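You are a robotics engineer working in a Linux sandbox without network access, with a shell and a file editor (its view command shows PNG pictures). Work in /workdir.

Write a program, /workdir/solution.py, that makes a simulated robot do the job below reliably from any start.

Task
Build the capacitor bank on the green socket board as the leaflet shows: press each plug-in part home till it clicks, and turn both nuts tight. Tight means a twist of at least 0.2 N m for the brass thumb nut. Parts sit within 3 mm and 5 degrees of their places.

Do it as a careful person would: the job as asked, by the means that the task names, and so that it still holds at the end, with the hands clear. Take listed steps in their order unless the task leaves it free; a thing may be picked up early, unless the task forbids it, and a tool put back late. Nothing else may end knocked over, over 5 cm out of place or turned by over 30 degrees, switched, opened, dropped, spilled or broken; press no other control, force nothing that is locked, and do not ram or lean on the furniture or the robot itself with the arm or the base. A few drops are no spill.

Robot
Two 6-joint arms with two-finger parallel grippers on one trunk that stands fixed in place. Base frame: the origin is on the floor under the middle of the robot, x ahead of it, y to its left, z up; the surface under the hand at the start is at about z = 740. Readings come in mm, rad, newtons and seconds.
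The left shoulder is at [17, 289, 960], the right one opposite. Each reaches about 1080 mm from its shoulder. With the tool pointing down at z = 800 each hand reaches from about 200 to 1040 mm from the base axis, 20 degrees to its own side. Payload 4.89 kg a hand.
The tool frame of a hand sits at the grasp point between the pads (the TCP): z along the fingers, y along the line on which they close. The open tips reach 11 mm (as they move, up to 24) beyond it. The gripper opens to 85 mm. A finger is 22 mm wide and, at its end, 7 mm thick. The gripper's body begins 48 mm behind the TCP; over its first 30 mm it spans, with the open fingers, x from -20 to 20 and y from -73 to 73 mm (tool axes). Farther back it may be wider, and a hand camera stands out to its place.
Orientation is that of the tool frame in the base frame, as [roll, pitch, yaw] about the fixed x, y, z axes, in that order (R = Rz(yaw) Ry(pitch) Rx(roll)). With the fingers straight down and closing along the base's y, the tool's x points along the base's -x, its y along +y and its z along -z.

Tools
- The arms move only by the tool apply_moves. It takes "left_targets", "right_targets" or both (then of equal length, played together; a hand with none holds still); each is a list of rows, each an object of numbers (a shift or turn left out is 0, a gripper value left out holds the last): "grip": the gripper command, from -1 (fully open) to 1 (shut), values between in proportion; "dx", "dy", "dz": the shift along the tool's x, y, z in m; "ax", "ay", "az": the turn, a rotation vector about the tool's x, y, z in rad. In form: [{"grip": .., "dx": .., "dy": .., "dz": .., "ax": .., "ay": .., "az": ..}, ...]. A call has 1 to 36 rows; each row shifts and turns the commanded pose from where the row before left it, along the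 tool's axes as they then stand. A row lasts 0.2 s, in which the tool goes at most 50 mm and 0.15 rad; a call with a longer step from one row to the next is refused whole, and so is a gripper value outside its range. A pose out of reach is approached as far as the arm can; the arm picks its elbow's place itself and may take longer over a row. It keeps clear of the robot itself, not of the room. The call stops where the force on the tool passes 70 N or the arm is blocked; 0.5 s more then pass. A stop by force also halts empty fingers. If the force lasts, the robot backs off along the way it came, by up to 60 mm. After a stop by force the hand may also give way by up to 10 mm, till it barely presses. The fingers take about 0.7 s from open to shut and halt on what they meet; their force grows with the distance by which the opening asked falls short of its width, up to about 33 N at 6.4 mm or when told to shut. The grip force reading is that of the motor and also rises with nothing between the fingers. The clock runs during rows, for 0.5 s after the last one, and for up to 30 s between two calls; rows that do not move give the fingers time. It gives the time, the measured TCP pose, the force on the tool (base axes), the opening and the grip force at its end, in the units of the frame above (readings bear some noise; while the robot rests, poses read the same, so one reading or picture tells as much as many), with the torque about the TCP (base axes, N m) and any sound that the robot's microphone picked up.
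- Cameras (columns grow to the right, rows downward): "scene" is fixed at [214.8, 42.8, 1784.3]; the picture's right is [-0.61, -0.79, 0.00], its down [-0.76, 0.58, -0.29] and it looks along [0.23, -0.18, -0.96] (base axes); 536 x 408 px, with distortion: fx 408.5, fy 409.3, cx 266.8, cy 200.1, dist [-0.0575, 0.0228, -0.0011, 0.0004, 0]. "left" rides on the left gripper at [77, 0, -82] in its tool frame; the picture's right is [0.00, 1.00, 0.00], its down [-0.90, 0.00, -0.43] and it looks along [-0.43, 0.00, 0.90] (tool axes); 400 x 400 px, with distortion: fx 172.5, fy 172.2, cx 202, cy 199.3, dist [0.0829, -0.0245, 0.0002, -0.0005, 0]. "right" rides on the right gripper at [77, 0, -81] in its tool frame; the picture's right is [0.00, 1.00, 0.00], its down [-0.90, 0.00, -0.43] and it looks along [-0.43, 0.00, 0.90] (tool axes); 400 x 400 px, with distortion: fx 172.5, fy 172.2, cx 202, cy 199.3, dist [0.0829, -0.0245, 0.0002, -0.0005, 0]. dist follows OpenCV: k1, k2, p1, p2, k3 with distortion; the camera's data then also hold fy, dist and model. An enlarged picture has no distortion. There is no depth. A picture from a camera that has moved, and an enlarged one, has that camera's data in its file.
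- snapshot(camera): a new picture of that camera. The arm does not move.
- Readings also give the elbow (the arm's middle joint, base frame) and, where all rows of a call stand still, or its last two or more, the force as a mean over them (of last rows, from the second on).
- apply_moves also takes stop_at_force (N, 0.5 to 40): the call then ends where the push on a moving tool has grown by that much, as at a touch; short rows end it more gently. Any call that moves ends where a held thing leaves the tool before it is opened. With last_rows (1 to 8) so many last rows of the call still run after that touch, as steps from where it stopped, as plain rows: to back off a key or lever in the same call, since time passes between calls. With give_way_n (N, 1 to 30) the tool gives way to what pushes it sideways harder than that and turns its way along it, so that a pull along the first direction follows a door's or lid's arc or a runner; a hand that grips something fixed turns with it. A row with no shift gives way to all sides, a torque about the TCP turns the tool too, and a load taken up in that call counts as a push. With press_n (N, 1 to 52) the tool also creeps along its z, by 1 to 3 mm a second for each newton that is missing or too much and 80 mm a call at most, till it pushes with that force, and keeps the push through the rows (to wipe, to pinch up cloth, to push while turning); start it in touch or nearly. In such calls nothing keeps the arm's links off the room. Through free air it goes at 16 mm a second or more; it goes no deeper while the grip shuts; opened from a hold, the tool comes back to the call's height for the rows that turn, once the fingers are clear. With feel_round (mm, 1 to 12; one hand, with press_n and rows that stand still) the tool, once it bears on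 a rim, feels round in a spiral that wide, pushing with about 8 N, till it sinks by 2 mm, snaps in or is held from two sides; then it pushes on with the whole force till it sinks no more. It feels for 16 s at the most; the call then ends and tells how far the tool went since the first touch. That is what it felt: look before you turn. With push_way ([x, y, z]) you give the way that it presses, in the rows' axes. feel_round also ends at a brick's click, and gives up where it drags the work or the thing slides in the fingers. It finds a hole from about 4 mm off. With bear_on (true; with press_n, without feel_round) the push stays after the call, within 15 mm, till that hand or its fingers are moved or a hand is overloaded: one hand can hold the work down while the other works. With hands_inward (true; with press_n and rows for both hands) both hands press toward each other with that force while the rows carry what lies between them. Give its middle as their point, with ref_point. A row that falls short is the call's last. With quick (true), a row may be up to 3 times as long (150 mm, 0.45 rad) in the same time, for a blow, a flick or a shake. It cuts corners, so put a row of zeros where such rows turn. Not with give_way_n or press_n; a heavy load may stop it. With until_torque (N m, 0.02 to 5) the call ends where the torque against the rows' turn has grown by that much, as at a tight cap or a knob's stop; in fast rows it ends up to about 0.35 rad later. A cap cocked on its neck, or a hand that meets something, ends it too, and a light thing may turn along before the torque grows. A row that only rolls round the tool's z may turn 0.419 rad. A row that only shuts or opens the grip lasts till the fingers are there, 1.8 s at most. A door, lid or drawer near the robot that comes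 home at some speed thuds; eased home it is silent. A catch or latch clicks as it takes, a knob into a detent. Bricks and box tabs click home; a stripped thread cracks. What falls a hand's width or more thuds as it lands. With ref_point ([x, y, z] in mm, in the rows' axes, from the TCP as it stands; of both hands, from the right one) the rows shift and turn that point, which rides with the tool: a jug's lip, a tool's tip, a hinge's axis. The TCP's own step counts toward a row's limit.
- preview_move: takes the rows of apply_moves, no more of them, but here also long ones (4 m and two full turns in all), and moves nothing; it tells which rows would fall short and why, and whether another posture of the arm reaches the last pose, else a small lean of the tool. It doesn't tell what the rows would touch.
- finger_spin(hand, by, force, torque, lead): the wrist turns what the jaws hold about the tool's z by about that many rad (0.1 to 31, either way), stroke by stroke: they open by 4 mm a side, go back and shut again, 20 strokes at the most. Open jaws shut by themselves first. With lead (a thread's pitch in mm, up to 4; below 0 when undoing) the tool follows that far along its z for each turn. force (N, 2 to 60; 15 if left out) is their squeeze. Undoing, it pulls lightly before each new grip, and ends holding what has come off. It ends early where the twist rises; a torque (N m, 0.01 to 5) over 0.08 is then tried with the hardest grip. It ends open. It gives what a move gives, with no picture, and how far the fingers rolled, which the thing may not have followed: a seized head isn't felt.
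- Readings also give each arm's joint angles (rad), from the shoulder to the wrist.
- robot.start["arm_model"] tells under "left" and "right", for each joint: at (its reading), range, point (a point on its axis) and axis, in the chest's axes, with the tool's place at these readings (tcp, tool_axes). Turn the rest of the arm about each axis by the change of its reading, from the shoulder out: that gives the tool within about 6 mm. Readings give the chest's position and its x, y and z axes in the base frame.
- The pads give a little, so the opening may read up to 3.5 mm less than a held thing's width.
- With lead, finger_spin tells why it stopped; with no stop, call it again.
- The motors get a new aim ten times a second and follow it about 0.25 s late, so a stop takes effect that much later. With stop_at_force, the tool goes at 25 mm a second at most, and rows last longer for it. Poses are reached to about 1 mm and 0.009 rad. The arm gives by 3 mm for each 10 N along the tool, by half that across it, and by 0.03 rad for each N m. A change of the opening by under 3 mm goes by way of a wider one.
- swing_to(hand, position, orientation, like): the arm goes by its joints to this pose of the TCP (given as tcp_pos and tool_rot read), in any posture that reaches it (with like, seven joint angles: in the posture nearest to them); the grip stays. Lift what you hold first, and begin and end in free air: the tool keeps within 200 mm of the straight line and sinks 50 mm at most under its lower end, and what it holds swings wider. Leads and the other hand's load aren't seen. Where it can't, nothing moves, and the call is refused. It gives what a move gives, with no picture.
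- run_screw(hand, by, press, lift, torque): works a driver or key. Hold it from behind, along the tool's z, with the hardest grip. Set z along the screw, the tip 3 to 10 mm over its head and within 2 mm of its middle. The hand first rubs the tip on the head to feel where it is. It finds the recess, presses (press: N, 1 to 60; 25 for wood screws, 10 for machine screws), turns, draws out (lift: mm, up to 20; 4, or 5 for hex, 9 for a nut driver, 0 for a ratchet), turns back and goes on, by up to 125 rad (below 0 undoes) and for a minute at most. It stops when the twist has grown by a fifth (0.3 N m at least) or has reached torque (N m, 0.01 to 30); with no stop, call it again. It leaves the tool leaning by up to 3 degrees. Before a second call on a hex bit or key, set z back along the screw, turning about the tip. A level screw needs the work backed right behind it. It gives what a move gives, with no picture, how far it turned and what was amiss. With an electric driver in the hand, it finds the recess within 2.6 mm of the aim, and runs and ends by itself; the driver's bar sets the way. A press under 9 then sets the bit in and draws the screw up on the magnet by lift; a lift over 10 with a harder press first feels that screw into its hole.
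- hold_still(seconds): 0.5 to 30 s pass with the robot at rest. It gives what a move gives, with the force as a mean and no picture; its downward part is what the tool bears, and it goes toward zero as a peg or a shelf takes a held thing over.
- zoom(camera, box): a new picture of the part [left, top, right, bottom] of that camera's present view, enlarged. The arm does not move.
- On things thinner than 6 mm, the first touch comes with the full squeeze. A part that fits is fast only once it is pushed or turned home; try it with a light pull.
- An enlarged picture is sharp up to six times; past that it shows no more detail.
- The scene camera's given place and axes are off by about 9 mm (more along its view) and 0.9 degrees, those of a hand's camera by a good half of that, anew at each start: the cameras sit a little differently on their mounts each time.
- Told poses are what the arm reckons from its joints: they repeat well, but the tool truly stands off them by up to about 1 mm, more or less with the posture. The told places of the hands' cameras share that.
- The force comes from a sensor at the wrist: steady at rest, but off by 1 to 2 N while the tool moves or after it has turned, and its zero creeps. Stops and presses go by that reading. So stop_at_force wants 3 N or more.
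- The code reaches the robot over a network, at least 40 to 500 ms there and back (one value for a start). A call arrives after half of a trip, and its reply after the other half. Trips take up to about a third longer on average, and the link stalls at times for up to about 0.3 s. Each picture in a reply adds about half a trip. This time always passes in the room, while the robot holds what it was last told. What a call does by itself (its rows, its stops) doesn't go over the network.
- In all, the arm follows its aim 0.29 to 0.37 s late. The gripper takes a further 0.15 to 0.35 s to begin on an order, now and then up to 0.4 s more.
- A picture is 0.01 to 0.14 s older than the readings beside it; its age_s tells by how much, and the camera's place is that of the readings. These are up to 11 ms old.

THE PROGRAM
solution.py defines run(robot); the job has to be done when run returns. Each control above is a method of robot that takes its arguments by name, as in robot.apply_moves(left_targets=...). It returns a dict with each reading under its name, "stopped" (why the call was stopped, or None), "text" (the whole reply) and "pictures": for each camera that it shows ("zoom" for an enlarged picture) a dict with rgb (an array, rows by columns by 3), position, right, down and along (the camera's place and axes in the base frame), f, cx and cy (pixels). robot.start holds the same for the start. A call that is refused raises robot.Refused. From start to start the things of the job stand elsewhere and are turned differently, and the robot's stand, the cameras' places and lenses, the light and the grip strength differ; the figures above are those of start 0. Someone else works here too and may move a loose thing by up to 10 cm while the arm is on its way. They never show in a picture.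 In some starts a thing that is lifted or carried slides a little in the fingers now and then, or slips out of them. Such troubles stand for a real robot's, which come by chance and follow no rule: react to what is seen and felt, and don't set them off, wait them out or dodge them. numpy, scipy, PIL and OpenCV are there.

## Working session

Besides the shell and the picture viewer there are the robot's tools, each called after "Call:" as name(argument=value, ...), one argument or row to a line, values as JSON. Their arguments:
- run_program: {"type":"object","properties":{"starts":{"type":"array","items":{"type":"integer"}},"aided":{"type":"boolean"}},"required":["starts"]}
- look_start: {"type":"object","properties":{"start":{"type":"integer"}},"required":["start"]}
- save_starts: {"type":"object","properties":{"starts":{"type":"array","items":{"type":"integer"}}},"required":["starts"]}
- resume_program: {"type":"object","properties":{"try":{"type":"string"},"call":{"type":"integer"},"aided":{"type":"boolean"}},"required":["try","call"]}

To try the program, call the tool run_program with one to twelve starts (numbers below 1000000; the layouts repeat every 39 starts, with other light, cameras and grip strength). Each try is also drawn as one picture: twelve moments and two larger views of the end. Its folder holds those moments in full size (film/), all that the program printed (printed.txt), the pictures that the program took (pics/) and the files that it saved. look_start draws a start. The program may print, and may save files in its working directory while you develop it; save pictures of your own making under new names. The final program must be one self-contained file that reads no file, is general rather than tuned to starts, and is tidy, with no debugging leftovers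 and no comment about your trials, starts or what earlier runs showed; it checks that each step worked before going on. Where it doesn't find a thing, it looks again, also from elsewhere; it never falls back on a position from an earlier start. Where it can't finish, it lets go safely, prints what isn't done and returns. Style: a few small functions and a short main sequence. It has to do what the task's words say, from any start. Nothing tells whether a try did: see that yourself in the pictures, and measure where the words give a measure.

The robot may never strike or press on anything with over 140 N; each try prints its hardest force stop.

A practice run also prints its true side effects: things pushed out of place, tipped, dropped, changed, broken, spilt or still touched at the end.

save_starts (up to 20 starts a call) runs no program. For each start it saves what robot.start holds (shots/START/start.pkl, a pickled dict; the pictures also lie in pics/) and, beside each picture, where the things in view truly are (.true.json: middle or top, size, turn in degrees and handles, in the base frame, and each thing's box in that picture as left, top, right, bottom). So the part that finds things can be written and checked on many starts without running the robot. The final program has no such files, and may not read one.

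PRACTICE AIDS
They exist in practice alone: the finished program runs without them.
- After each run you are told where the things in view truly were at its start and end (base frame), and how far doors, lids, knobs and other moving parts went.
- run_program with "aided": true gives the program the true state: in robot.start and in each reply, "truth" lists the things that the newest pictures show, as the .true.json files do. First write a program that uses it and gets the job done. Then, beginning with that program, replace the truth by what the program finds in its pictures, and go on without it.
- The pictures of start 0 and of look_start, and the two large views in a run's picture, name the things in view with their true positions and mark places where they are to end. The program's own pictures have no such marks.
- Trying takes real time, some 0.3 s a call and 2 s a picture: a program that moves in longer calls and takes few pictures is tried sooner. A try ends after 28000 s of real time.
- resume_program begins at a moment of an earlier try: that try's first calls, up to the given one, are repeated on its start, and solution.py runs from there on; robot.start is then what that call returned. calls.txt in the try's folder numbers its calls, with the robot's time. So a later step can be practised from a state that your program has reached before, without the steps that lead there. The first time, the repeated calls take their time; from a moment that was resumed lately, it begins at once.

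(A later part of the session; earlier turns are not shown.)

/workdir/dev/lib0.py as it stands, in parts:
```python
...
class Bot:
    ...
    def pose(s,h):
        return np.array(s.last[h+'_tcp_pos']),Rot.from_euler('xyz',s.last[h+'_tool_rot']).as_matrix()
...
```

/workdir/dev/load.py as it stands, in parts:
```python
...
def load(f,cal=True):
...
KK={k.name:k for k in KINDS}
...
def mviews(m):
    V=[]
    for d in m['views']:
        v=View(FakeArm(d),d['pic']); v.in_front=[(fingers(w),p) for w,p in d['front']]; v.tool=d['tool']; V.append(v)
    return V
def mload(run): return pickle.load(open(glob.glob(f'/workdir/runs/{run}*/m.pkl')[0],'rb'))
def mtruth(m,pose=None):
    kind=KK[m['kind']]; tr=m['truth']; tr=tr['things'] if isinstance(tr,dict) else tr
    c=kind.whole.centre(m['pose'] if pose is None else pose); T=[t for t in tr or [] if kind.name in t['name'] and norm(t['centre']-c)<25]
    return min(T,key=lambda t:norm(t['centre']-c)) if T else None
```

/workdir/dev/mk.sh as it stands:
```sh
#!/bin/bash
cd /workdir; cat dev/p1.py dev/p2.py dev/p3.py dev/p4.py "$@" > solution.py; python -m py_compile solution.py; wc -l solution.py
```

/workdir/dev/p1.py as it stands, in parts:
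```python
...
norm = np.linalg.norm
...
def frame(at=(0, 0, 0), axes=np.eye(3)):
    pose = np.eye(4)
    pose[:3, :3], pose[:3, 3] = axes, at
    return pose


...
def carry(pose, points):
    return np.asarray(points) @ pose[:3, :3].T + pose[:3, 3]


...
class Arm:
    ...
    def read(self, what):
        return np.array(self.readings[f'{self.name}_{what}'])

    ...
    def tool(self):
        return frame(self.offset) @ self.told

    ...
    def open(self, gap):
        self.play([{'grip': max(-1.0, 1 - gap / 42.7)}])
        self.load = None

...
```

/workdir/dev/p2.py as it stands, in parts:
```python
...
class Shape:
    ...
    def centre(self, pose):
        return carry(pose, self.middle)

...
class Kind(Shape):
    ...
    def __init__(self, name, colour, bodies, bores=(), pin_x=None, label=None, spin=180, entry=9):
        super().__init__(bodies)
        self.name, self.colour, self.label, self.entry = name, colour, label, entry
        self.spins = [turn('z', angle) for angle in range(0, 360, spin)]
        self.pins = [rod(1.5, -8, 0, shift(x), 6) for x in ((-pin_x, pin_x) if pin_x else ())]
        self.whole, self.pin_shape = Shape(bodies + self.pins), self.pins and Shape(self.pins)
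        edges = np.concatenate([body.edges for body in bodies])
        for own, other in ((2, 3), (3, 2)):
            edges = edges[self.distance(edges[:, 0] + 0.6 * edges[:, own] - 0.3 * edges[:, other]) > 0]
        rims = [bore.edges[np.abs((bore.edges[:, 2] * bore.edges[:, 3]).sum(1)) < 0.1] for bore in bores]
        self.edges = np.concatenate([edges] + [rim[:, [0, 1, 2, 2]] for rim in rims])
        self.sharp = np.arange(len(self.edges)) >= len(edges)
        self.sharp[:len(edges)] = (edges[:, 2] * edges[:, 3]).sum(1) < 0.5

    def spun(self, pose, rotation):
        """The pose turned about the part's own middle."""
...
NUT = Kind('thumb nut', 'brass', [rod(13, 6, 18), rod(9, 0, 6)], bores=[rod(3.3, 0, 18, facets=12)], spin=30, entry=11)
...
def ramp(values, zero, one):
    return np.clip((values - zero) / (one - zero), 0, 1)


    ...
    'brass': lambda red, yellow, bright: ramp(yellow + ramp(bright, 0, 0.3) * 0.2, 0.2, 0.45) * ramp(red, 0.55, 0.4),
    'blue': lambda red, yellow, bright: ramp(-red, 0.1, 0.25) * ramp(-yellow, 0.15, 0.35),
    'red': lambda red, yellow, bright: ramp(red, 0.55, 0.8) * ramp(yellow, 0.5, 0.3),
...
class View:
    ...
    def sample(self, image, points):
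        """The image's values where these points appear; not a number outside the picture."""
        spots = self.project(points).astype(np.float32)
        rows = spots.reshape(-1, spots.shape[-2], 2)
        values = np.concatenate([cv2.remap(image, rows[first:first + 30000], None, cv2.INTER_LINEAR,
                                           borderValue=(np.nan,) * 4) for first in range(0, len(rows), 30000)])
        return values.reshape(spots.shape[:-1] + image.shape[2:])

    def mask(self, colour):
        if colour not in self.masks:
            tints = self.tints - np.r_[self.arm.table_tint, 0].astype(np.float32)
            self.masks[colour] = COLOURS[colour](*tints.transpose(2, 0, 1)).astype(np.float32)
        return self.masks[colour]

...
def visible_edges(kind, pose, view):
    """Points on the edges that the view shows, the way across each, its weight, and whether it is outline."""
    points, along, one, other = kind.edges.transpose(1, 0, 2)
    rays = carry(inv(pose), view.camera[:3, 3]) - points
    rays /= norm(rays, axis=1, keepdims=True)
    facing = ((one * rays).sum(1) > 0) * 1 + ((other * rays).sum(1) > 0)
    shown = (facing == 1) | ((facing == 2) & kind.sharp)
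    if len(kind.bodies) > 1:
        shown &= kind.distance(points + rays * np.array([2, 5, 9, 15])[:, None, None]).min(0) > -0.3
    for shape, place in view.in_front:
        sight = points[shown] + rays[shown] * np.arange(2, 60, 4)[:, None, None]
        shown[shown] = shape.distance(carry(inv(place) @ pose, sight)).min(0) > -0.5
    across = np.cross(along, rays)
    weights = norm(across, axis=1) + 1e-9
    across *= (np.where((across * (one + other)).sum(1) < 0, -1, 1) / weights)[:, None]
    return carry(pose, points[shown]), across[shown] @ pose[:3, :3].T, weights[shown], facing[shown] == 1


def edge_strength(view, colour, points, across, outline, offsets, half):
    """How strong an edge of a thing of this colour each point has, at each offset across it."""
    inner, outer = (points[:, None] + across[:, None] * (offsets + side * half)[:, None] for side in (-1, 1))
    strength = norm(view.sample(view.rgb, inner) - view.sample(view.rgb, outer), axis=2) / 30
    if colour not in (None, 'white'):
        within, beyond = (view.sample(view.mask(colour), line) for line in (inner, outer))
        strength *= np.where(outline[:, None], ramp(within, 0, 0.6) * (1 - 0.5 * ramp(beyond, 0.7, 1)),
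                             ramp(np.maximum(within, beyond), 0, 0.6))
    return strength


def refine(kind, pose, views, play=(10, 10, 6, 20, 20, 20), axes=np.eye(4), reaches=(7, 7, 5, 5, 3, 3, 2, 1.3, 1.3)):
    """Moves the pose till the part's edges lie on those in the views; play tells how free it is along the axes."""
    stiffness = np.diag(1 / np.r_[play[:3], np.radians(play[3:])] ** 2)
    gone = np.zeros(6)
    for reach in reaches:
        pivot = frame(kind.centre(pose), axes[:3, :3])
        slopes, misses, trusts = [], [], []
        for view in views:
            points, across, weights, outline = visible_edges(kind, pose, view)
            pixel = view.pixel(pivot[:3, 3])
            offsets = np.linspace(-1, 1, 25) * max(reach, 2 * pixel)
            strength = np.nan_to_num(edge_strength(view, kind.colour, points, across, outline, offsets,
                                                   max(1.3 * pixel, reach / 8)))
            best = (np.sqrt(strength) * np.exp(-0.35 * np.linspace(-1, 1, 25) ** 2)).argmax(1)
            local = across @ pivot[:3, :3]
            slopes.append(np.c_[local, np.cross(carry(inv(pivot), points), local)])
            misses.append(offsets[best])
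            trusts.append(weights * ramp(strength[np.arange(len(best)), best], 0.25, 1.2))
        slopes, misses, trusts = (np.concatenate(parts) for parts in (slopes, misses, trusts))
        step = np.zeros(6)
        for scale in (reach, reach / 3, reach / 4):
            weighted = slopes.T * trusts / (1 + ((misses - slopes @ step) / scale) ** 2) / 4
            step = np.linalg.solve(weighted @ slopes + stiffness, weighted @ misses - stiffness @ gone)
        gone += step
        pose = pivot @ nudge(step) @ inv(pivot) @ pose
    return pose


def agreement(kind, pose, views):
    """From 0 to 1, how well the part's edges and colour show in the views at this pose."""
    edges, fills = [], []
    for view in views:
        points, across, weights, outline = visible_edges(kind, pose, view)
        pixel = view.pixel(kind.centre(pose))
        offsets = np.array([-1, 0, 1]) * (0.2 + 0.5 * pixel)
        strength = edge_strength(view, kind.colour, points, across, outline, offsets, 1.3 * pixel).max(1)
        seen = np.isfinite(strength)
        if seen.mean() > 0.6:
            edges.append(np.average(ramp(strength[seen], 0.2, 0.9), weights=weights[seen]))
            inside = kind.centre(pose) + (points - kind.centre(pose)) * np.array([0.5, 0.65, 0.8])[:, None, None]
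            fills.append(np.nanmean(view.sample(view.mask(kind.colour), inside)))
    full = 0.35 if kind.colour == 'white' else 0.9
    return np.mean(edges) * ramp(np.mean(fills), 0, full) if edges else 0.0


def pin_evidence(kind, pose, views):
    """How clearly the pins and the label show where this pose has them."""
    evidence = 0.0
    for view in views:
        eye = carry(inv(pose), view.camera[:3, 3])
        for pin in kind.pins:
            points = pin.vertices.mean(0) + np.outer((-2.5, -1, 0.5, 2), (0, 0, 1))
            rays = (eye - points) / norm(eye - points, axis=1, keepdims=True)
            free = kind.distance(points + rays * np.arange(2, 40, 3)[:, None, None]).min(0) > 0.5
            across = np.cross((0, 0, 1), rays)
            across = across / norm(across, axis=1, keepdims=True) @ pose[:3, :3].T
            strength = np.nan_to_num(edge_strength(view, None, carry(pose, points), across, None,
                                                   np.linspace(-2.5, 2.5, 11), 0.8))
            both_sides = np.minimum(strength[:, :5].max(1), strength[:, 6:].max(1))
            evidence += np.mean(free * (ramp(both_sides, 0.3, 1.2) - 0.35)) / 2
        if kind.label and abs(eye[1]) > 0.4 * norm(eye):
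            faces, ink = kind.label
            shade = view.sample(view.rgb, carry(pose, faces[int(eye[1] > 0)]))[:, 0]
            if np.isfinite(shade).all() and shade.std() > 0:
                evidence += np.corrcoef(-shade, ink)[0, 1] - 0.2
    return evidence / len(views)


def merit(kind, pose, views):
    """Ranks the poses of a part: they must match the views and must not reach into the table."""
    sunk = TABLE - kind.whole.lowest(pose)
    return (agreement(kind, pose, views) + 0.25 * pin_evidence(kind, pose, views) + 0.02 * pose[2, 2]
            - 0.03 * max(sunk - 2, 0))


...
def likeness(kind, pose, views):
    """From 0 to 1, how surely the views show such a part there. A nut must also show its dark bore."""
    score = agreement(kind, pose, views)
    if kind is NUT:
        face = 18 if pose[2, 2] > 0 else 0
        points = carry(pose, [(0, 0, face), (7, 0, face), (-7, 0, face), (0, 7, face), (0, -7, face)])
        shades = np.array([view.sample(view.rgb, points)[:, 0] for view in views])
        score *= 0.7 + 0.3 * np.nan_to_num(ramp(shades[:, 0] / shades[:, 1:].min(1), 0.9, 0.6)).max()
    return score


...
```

View /workdir/view/a.png

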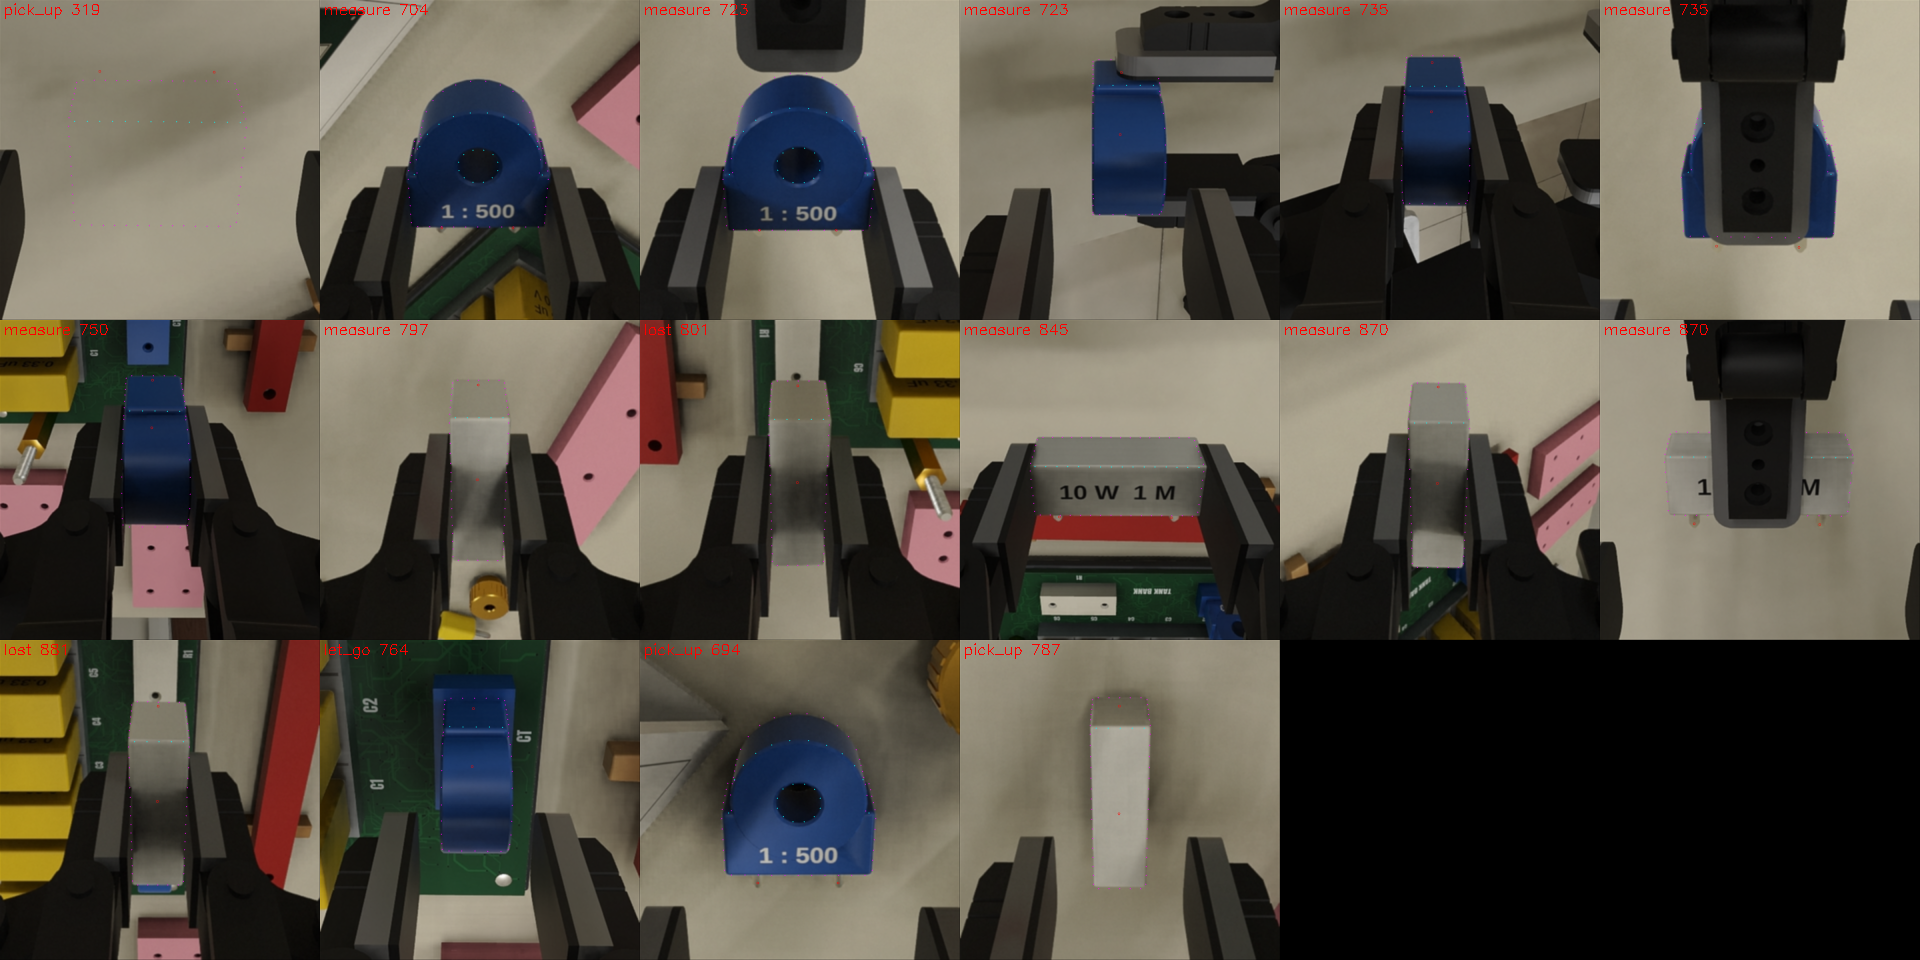

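```bash
cd /workdir; python - <<'E'
s=open('dev/p2.py').read()
s=s.replace('''    return carry(pose, points[shown]), across''','''    overhang = np.abs((one * across).sum(1)) + np.abs((other * across).sum(1)) - 1
    rounding = np.where(facing == 1, overhang, 0.3 * ((one + other) * across).sum(1)) * kind.rounding
    points = points - across * rounding[:, None]
    return carry(pose, points[shown]), across''')
s=s.replace("        self.sharp[:len(edges)] = (edges[:, 2] * edges[:, 3]).sum(1) < 0.5\n","        self.sharp[:len(edges)] = (edges[:, 2] * edges[:, 3]).sum(1) < 0.5\n        self.rounding = 1.5 * (self.sharp & (np.arange(len(self.edges)) < len(edges)))\n")
s=s.replace('''    strength = norm(view.sample(view.rgb, inner) - view.sample(view.rgb, outer), axis=2) / 30
''','''    one, other = view.sample(view.rgb, inner), view.sample(view.rgb, outer)
    strength = norm(one - other, axis=2) / (7 + 0.04 * norm(one + other, axis=2))
''')
s=s.replace("max(1.3 * pixel, reach / 8)","max(1.3 * pixel, 0.4, reach / 8)")
s=s.replace("offsets = np.array([-1, 0, 1]) * (0.2 + 0.5 * pixel)","offsets = np.array([-1, 0, 1]) * max(0.2 + 0.5 * pixel, 0.5)")
s=s.replace("offsets, 1.3 * pixel).max(1)","offsets, max(1.3 * pixel, 0.4)).max(1)")
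s=s.replace("kind.colour, points, across, outline, offsets","kind.shade, points, across, outline, offsets")
s=s.replace("if colour not in (None, 'white'):","if colour:")
s=s.replace("        self.spins =","        self.shade = {'yellow': 'warm', 'brass': 'warm', 'white': None}.get(colour, colour)\n        self.spins =")
s=s.replace("    'blue': lambda","    'warm': lambda red, yellow, bright: ramp(yellow + ramp(bright, 0, 0.3) * 0.15, 0.15, 0.4) * ramp(red, 0.8, 0.6),\n    'blue': lambda")
a=s.index("def agreement("); b=s.index("def pin_evidence")
s=s[:a]+'''def agreement(kind, pose, views):
    """From 0 to 1, how well the part's edges show in the views at this pose."""
    shares = []
    for view in views:
        points, across, weights, outline = visible_edges(kind, pose, view)
        pixel = view.pixel(kind.centre(pose))
        offsets = np.array([-1, 0, 1]) * max(0.2 + 0.5 * pixel, 0.5)
        strength = edge_strength(view, kind.shade, points, across, outline, offsets, max(1.3 * pixel, 0.4)).max(1)
        seen = np.isfinite(strength)
        if seen.mean() > 0.6:
            shares.append(np.average(ramp(strength[seen], 0.2, 0.9), weights=weights[seen]))
    return np.mean(shares) if shares else 0.0


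'''+s[b:]
s=s.replace('''    score = agreement(kind, pose, views)
    if kind is NUT:''','''    inside = carry(pose, kind.middle + (kind.skin - kind.middle) * np.array([0.5, 0.8])[:, None, None])
    fills = np.array([view.sample(view.mask(kind.colour), inside) for view in views])
    fill = np.nansum(fills) / max(np.isfinite(fills).sum(), 1)
    score = agreement(kind, pose, views) * ramp(fill, 0, 0.35 if kind.colour == 'white' else 0.85)
    if kind is NUT:''')
s=s.replace("    return (agreement(kind, pose, views) + 0.25","    return (likeness(kind, pose, views) + 0.25")
open('dev/p2.py','w').write(s)
E
cat > dev/t8.py <<'E'
exec(open('/workdir/dev/load.py').read())
M=sum([mload(r) for r in sys.argv[1:]],[]); M=[m for m in M if m['tag'] in('measure','lost') and mtruth(m)]
for m in M: m['V']=mviews(m)
for r in (0,1,1.5,2,2.5):
    out={}
    for m in M:
        k=KK[m['kind']]; k.rounding=(k.rounding0 if hasattr(k,'rounding0') else k.__dict__.setdefault('rounding0',k.rounding/1.5))*r
        t=mtruth(m); tool=m['V'][0].tool; seed=frame(t['centre']-k.whole.centre(m['pose']))@m['pose']
        for V in ([m['V'][:1],m['V']] if len(m['V'])>1 else [m['V']]):
            p=refine(k,seed,V,(8,0.6,8,.5,20,.5),tool,(4,3,3,2,2,1.3,1,1,1))
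            e=tool[:3,:3].T@(k.whole.centre(p)-t['centre']); tl=np.degrees(np.arccos(np.clip(p[2,2],-1,1)))-t['tilt']
            out.setdefault((k.name[:3],len(V)),[]).append([e[0],e[2],tl,agreement(k,p,V)])
    print('r',r,' | '.join('%s%d n%d x%.1f±%.1f z%.1f±%.1f t%.1f ag%.2f/%.2f'%(*key,len(v),np.mean(v,0)[0],np.std(v,0)[0],np.mean(v,0)[1],np.std(v,0)[1],np.std(v,0)[2],np.mean(v,0)[3],np.min(v,0)[3]) for key,v in sorted(out.items())))
E
python dev/t8.py 014_start1 014_start7
```

```text
r 0 cap1 n46 x-1.8±0.9 z1.6±0.7 t2.2 ag0.97/0.83 | cap2 n23 x-0.3±1.0 z-0.5±0.9 t1.0 ag0.94/0.88 | res1 n12 x-0.6±0.8 z-0.2±1.7 t1.5 ag0.96/0.79 | res2 n4 x-0.7±0.2 z0.3±0.4 t0.3 ag0.95/0.94 | sen1 n4 x-0.9±0.4 z0.3±0.9 t1.8 ag0.93/0.81 | sen2 n2 x-0.1±0.3 z-0.4±0.1 t0.4 ag0.92/0.85
r 1 cap1 n46 x-0.6±0.7 z0.2±0.8 t1.9 ag0.97/0.86 | cap2 n23 x-0.2±0.9 z-0.4±0.9 t0.8 ag0.98/0.96 | res1 n12 x0.2±0.8 z-1.3±1.4 t1.9 ag0.96/0.80 | res2 n4 x-0.5±0.1 z0.3±0.4 t0.1 ag0.95/0.92 | sen1 n4 x-0.2±0.4 z-0.5±0.6 t2.1 ag0.93/0.81 | sen2 n2 x-0.1±0.3 z-0.5±0.1 t0.1 ag0.92/0.84
r 1.5 cap1 n46 x-0.1±0.6 z-0.4±0.7 t1.9 ag0.97/0.85 | cap2 n23 x-0.2±0.8 z-0.4±0.8 t0.7 ag0.98/0.95 | res1 n12 x0.7±0.5 z-1.4±0.8 t0.9 ag0.97/0.89 | res2 n4 x-0.5±0.1 z0.2±0.4 t0.2 ag0.94/0.91 | sen1 n4 x0.0±0.4 z-0.8±0.5 t2.3 ag0.93/0.82 | sen2 n2 x-0.0±0.4 z-0.5±0.2 t0.4 ag0.91/0.84
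r 2 cap1 n46 x0.4±0.6 z-1.1±0.6 t1.8 ag0.97/0.82 | cap2 n23 x-0.3±0.9 z-0.3±0.8 t0.7 ag0.98/0.96 | res1 n12 x1.1±0.5 z-2.0±0.6 t1.0 ag0.96/0.86 | res2 n4 x-0.4±0.1 z0.1±0.4 t0.1 ag0.93/0.91 | sen1 n4 x0.4±0.4 z-1.2±0.6 t2.5 ag0.93/0.81 | sen2 n2 x0.0±0.4 z-0.5±0.3 t0.6 ag0.91/0.85
r 2.5 cap1 n46 x1.0±0.6 z-1.8±0.6 t1.8 ag0.96/0.80 | cap2 n23 x-0.4±1.1 z-0.3±1.0 t0.9 ag0.96/0.91 | res1 n12 x1.4±0.8 z-2.6±0.8 t1.4 ag0.95/0.85 | res2 n4 x-0.2±0.2 z0.4±0.5 t1.2 ag0.86/0.85 | sen1 n4 x0.7±0.4 z-1.5±0.8 t2.7 ag0.92/0.80 | sen2 n2 x-0.0±0.4 z-0.6±0.4 t0.8 ag0.90/0.84
```

```bash
cd /workdir; ls; ls dev runs; cat dev/mk.sh; cat dev/p1.py
```

```text
__pycache__
dev
pics
runs
shots
solution.py
start0
view
dev:
L1.pkl
ba.py
ba2.py
ba3.py
c1.py
cal1.npy
col.py
dbg.py
e1.py
e2.py
e3.py
e4.py
e5.py
e6.py
lib0.py
load.py
m.py
meas.py
mk.sh
mont.py
p1.py
p2.py
p3.py
p4.py
s.py
surv.py
t.py
t1.py
t2.py
t3.py
t4.py
t5.py
t6.py
t7.py
t8.py

runs:
002_start1
004_start0
005_start1
006_start1
007_start1
008_start1
009_start1
010_start1
011_start13
011_start24
012_start0
012_start14
012_start18
012_start24
012_start30
012_start8
013_start10
013_start12
013_start15
013_start17
013_start18
013_start23
013_start24
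013_start29
013_start36
013_start5
013_start6
013_start7
014_start1
014_start7
#!/bin/bash
cd /workdir; cat dev/p1.py dev/p2.py dev/p3.py dev/p4.py "$@" > solution.py; python -m py_compile solution.py; wc -l solution.py
"""Builds the capacitor bank: six capacitors, sensor, resistor, clamp bar and two thumb nuts.

Lengths are in mm, angles in degrees, and poses are 4 x 4 matrices in the robot's base frame.
"""
import collections
import functools
import itertools

import cv2
import numpy as np
from scipy import ndimage
from scipy.optimize import least_squares
from scipy.spatial.transform import Rotation

TABLE = 740.0
SOCKET_TOP = TABLE + 22
FREE_AIR = TABLE + 94
inv = np.linalg.inv
norm = np.linalg.norm


class Trouble(Exception):
    """A step did not come out as it should."""


# ---------------------------------------------------------------- geometry

def frame(at=(0, 0, 0), axes=np.eye(3)):
    pose = np.eye(4)
    pose[:3, :3], pose[:3, 3] = axes, at
    return pose


def shift(x=0.0, y=0.0, z=0.0):
    return frame((x, y, z))


def turn(axis, degrees):
    return frame(axes=cv2.Rodrigues(np.eye(3)['xyz'.index(axis)] * np.radians(degrees))[0])


def nudge(step):
    """The pose made of a shift and a rotation vector in radians."""
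    return frame(step[:3], cv2.Rodrigues(np.array(step[3:], float))[0])


def carry(pose, points):
    return np.asarray(points) @ pose[:3, :3].T + pose[:3, 3]


def twist(a, b):
    """The rotation vector from pose a to pose b, in the axes of a."""
    return Rotation.from_matrix(a[:3, :3].T @ b[:3, :3]).as_rotvec()


def apart(a, b):
    """The distance and the angle between two poses."""
    return norm(a[:3, 3] - b[:3, 3]), np.degrees(norm(twist(a, b)))


def at_height(pose, z):
    return shift(z=z - pose[2, 3]) @ pose


def corners(low, high):
    return np.array(list(itertools.product(*zip(low, high))), float)


DOWN = turn('y', 180)


# ---------------------------------------------------------------- the arms

class Arm:
    """One arm with its gripper and its hand camera."""
    JOINTS = [0, 1, 3, 4, 5, 6]

    def __init__(self, robot, name, readings):
        self.robot, self.name, self.readings = robot, name, readings
        self.side = 1 if name == 'left' else -1
        self.offset, self.load = np.zeros(3), None
        model, chest = readings['arm_model'][name], readings['chest position']
        self.rest, self.limits, points, axes = (
            np.array(model[key])[self.JOINTS] for key in ('at', 'range', 'point', 'axis'))
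        self.points, self.axes = points + chest, axes / norm(axes, axis=1, keepdims=True)
        self.rest_tool = frame(np.add(model['tcp'], chest),
                               Rotation.from_matrix(np.transpose(model['tool_axes'])).as_matrix())
        self.lens = picture = readings['pictures'][name]
        camera_axes = np.c_[picture['right'], picture['down'], picture['along']]
        self.mount = inv(self.tool) @ frame(picture['position'], Rotation.from_matrix(camera_axes).as_matrix())

    def read(self, what):
        return np.array(self.readings[f'{self.name}_{what}'])

    @property
    def told(self):
        return frame(self.read('tcp_pos'), Rotation.from_euler('xyz', self.read('tool_rot')).as_matrix())

    @property
    def tool(self):
        return frame(self.offset) @ self.told

    @property
    def gap(self):
        return round(float(self.read('grip_width')))

    def forward(self, joints):
        """The tool's pose at these joint angles, with a point on each joint's axis and that axis."""
        chain, points, axes = np.eye(4), [], []
        for point, axis, angle in zip(self.points, self.axes, joints - self.rest):
            points.append(carry(chain, point))
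            axes.append(chain[:3, :3] @ axis)
            swing = cv2.Rodrigues(axis * angle)[0]
            chain = chain @ frame(point - swing @ point, swing)
        return chain @ self.rest_tool, np.array(points), np.array(axes)

    def solve(self, goal):
        """The joint angles for a pose, or None where it is not comfortably in reach."""
        joints = self.rest.copy()
        heading = self.rest_tool[:2, 0] @ goal[:2, :2]
        joints[5] -= np.arctan2(heading[1], heading[0]) * np.sign(self.axes[5] @ self.rest_tool[:3, 2])
        for _ in range(40):
            pose, points, axes = self.forward(joints)
            miss = np.r_[(goal - pose)[:3, 3] / 300, pose[:3, :3] @ twist(pose, goal)]
            if norm(miss) < 1e-3:
                joints[5] = (joints[5] + np.pi) % (2 * np.pi) - np.pi
                room = np.minimum(joints - self.limits[:, 0], self.limits[:, 1] - joints)
                fine = room.min() > 0.08 and joints[2] > 0.25 and np.sin(joints[4]) > 0.3
                return joints if fine else None
            slopes = np.r_[np.cross(axes, pose[:3, 3] - points).T / 300, axes.T]
            step = np.linalg.solve(slopes.T @ slopes + 1e-4 * np.eye(6), slopes.T @ miss)
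            joints += step / max(1, np.abs(step).max() / 0.4)
        return None

    def call(self, control, **arguments):
        reply = getattr(self.robot, control)(**arguments)
        self.readings.update(reply)
        return reply

    def play(self, rows, **options):
        for first in range(0, len(rows), 36):
            reply = self.call('apply_moves', **{self.name + '_targets': rows[first:first + 36]}, **options)
            if reply['stopped']:
                break
        return reply

    def path(self, goal, stride):
        """Poses along the straight line to the goal, turning the way that the wrist can."""
        start, now = self.tool, self.read('joint angles')[self.JOINTS]
        distance, angle = apart(start, goal)
        end = self.solve(goal) if angle > 20 else now
        if end is None:
            raise Trouble(f'the {self.name} hand cannot reach {goal[:3, 3].round()}')
        for count in itertools.count(int(max(distance / stride, angle / 8.4)) + 1):
            poses = [start]
            for share in np.arange(1, count) / count:
                axes = (self.forward(now + (end - now) * share)[0] if angle > 20
                        else start @ nudge(np.r_[0, 0, 0, twist(start, goal) * share]))
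                poses.append(frame((start + (goal - start) * share)[:3, 3], axes[:3, :3]))
            poses.append(goal)
            if max(apart(a, b)[1] for a, b in zip(poses, poses[1:])) < 8.5:
                return poses

    def slide(self, goal, stride, **options):
        poses = self.path(goal, stride)
        steps = [np.r_[(inv(a) @ b)[:3, 3] / 1000, twist(a, b)] for a, b in zip(poses, poses[1:])]
        rows = [dict(zip(('dx', 'dy', 'dz', 'ax', 'ay', 'az'), step.tolist())) for step in steps]
        return self.play(rows + [{'dx': 0.0}], **options)

    def move(self, goal, stride=48):
        """Moves the tool straight to the goal, through free space."""
        if max(apart(self.tool, goal)) > 0.5:
            stopped = self.slide(goal, stride)['stopped']
            if stopped or max(apart(self.tool, goal)) > 6:
                raise Trouble(f'the {self.name} hand did not get through: {stopped}')

    def feel(self, goal, force=7):
        """Moves the tool gently towards the goal and tells whether it got there without touching anything."""
        return not self.slide(goal, 5, stop_at_force=force)['stopped']

    def press(self, force, **options):
        """Pushes straight down."""
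        return self.play([{'dx': 0.0}] * 2, press_n=force, push_way=(-self.tool[2, :3]).tolist(), **options)

    def open(self, gap):
        self.play([{'grip': max(-1.0, 1 - gap / 42.7)}])
        self.load = None

    def shut(self):
        self.play([{'grip': 1.0}])

    def holds(self, width):
        return abs(self.gap - width) <= 3

    def parts(self, tool):
        """The hand and what it carries, as (shape, pose), with the tool placed so."""
        load = [(self.load.kind.whole, tool @ inv(self.load.pose))] if self.load else []
        return [(hand(self.gap, 0), tool)] + load

    def aloft(self, tool):
        """The tool's pose raised as far as it takes to pass over the board and the parts."""
        return shift(z=max(0, FREE_AIR - min(shape.lowest(pose) for shape, pose in self.parts(tool)))) @ tool

    def eye_at(self, point, yaw=0, tilt=0):
        """The tool's pose that puts the camera at this point."""
        return frame(point) @ turn('z', yaw) @ DOWN @ turn('y', tilt) @ frame(-self.mount[:3, 3])

    def look(self, points):
        """An enlarged picture that takes in these points."""
        seen = carry(inv(self.tool @ self.mount), points)
        flat = seen[:, :2] / np.maximum(seen[:, 2:], 10)
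        square = np.minimum((flat ** 2).sum(1, keepdims=True), 2)
        bend = 1 + self.lens['dist'][0] * square + self.lens['dist'][1] * square ** 2
        size = self.lens['rgb'].shape[0]
        spots = np.clip(flat * bend * self.lens['f'] + (self.lens['cx'], self.lens['cy']), 0, size)
        side = max(np.ptp(spots, axis=0).max(), size / 6)
        corner = np.clip((spots.min(0) + spots.max(0) - side) / 2, 0, size - side)
        reply = self.robot.zoom(camera=self.name, box=np.r_[corner, corner + side].tolist())
        return View(self, reply['pictures']['zoom'])
```

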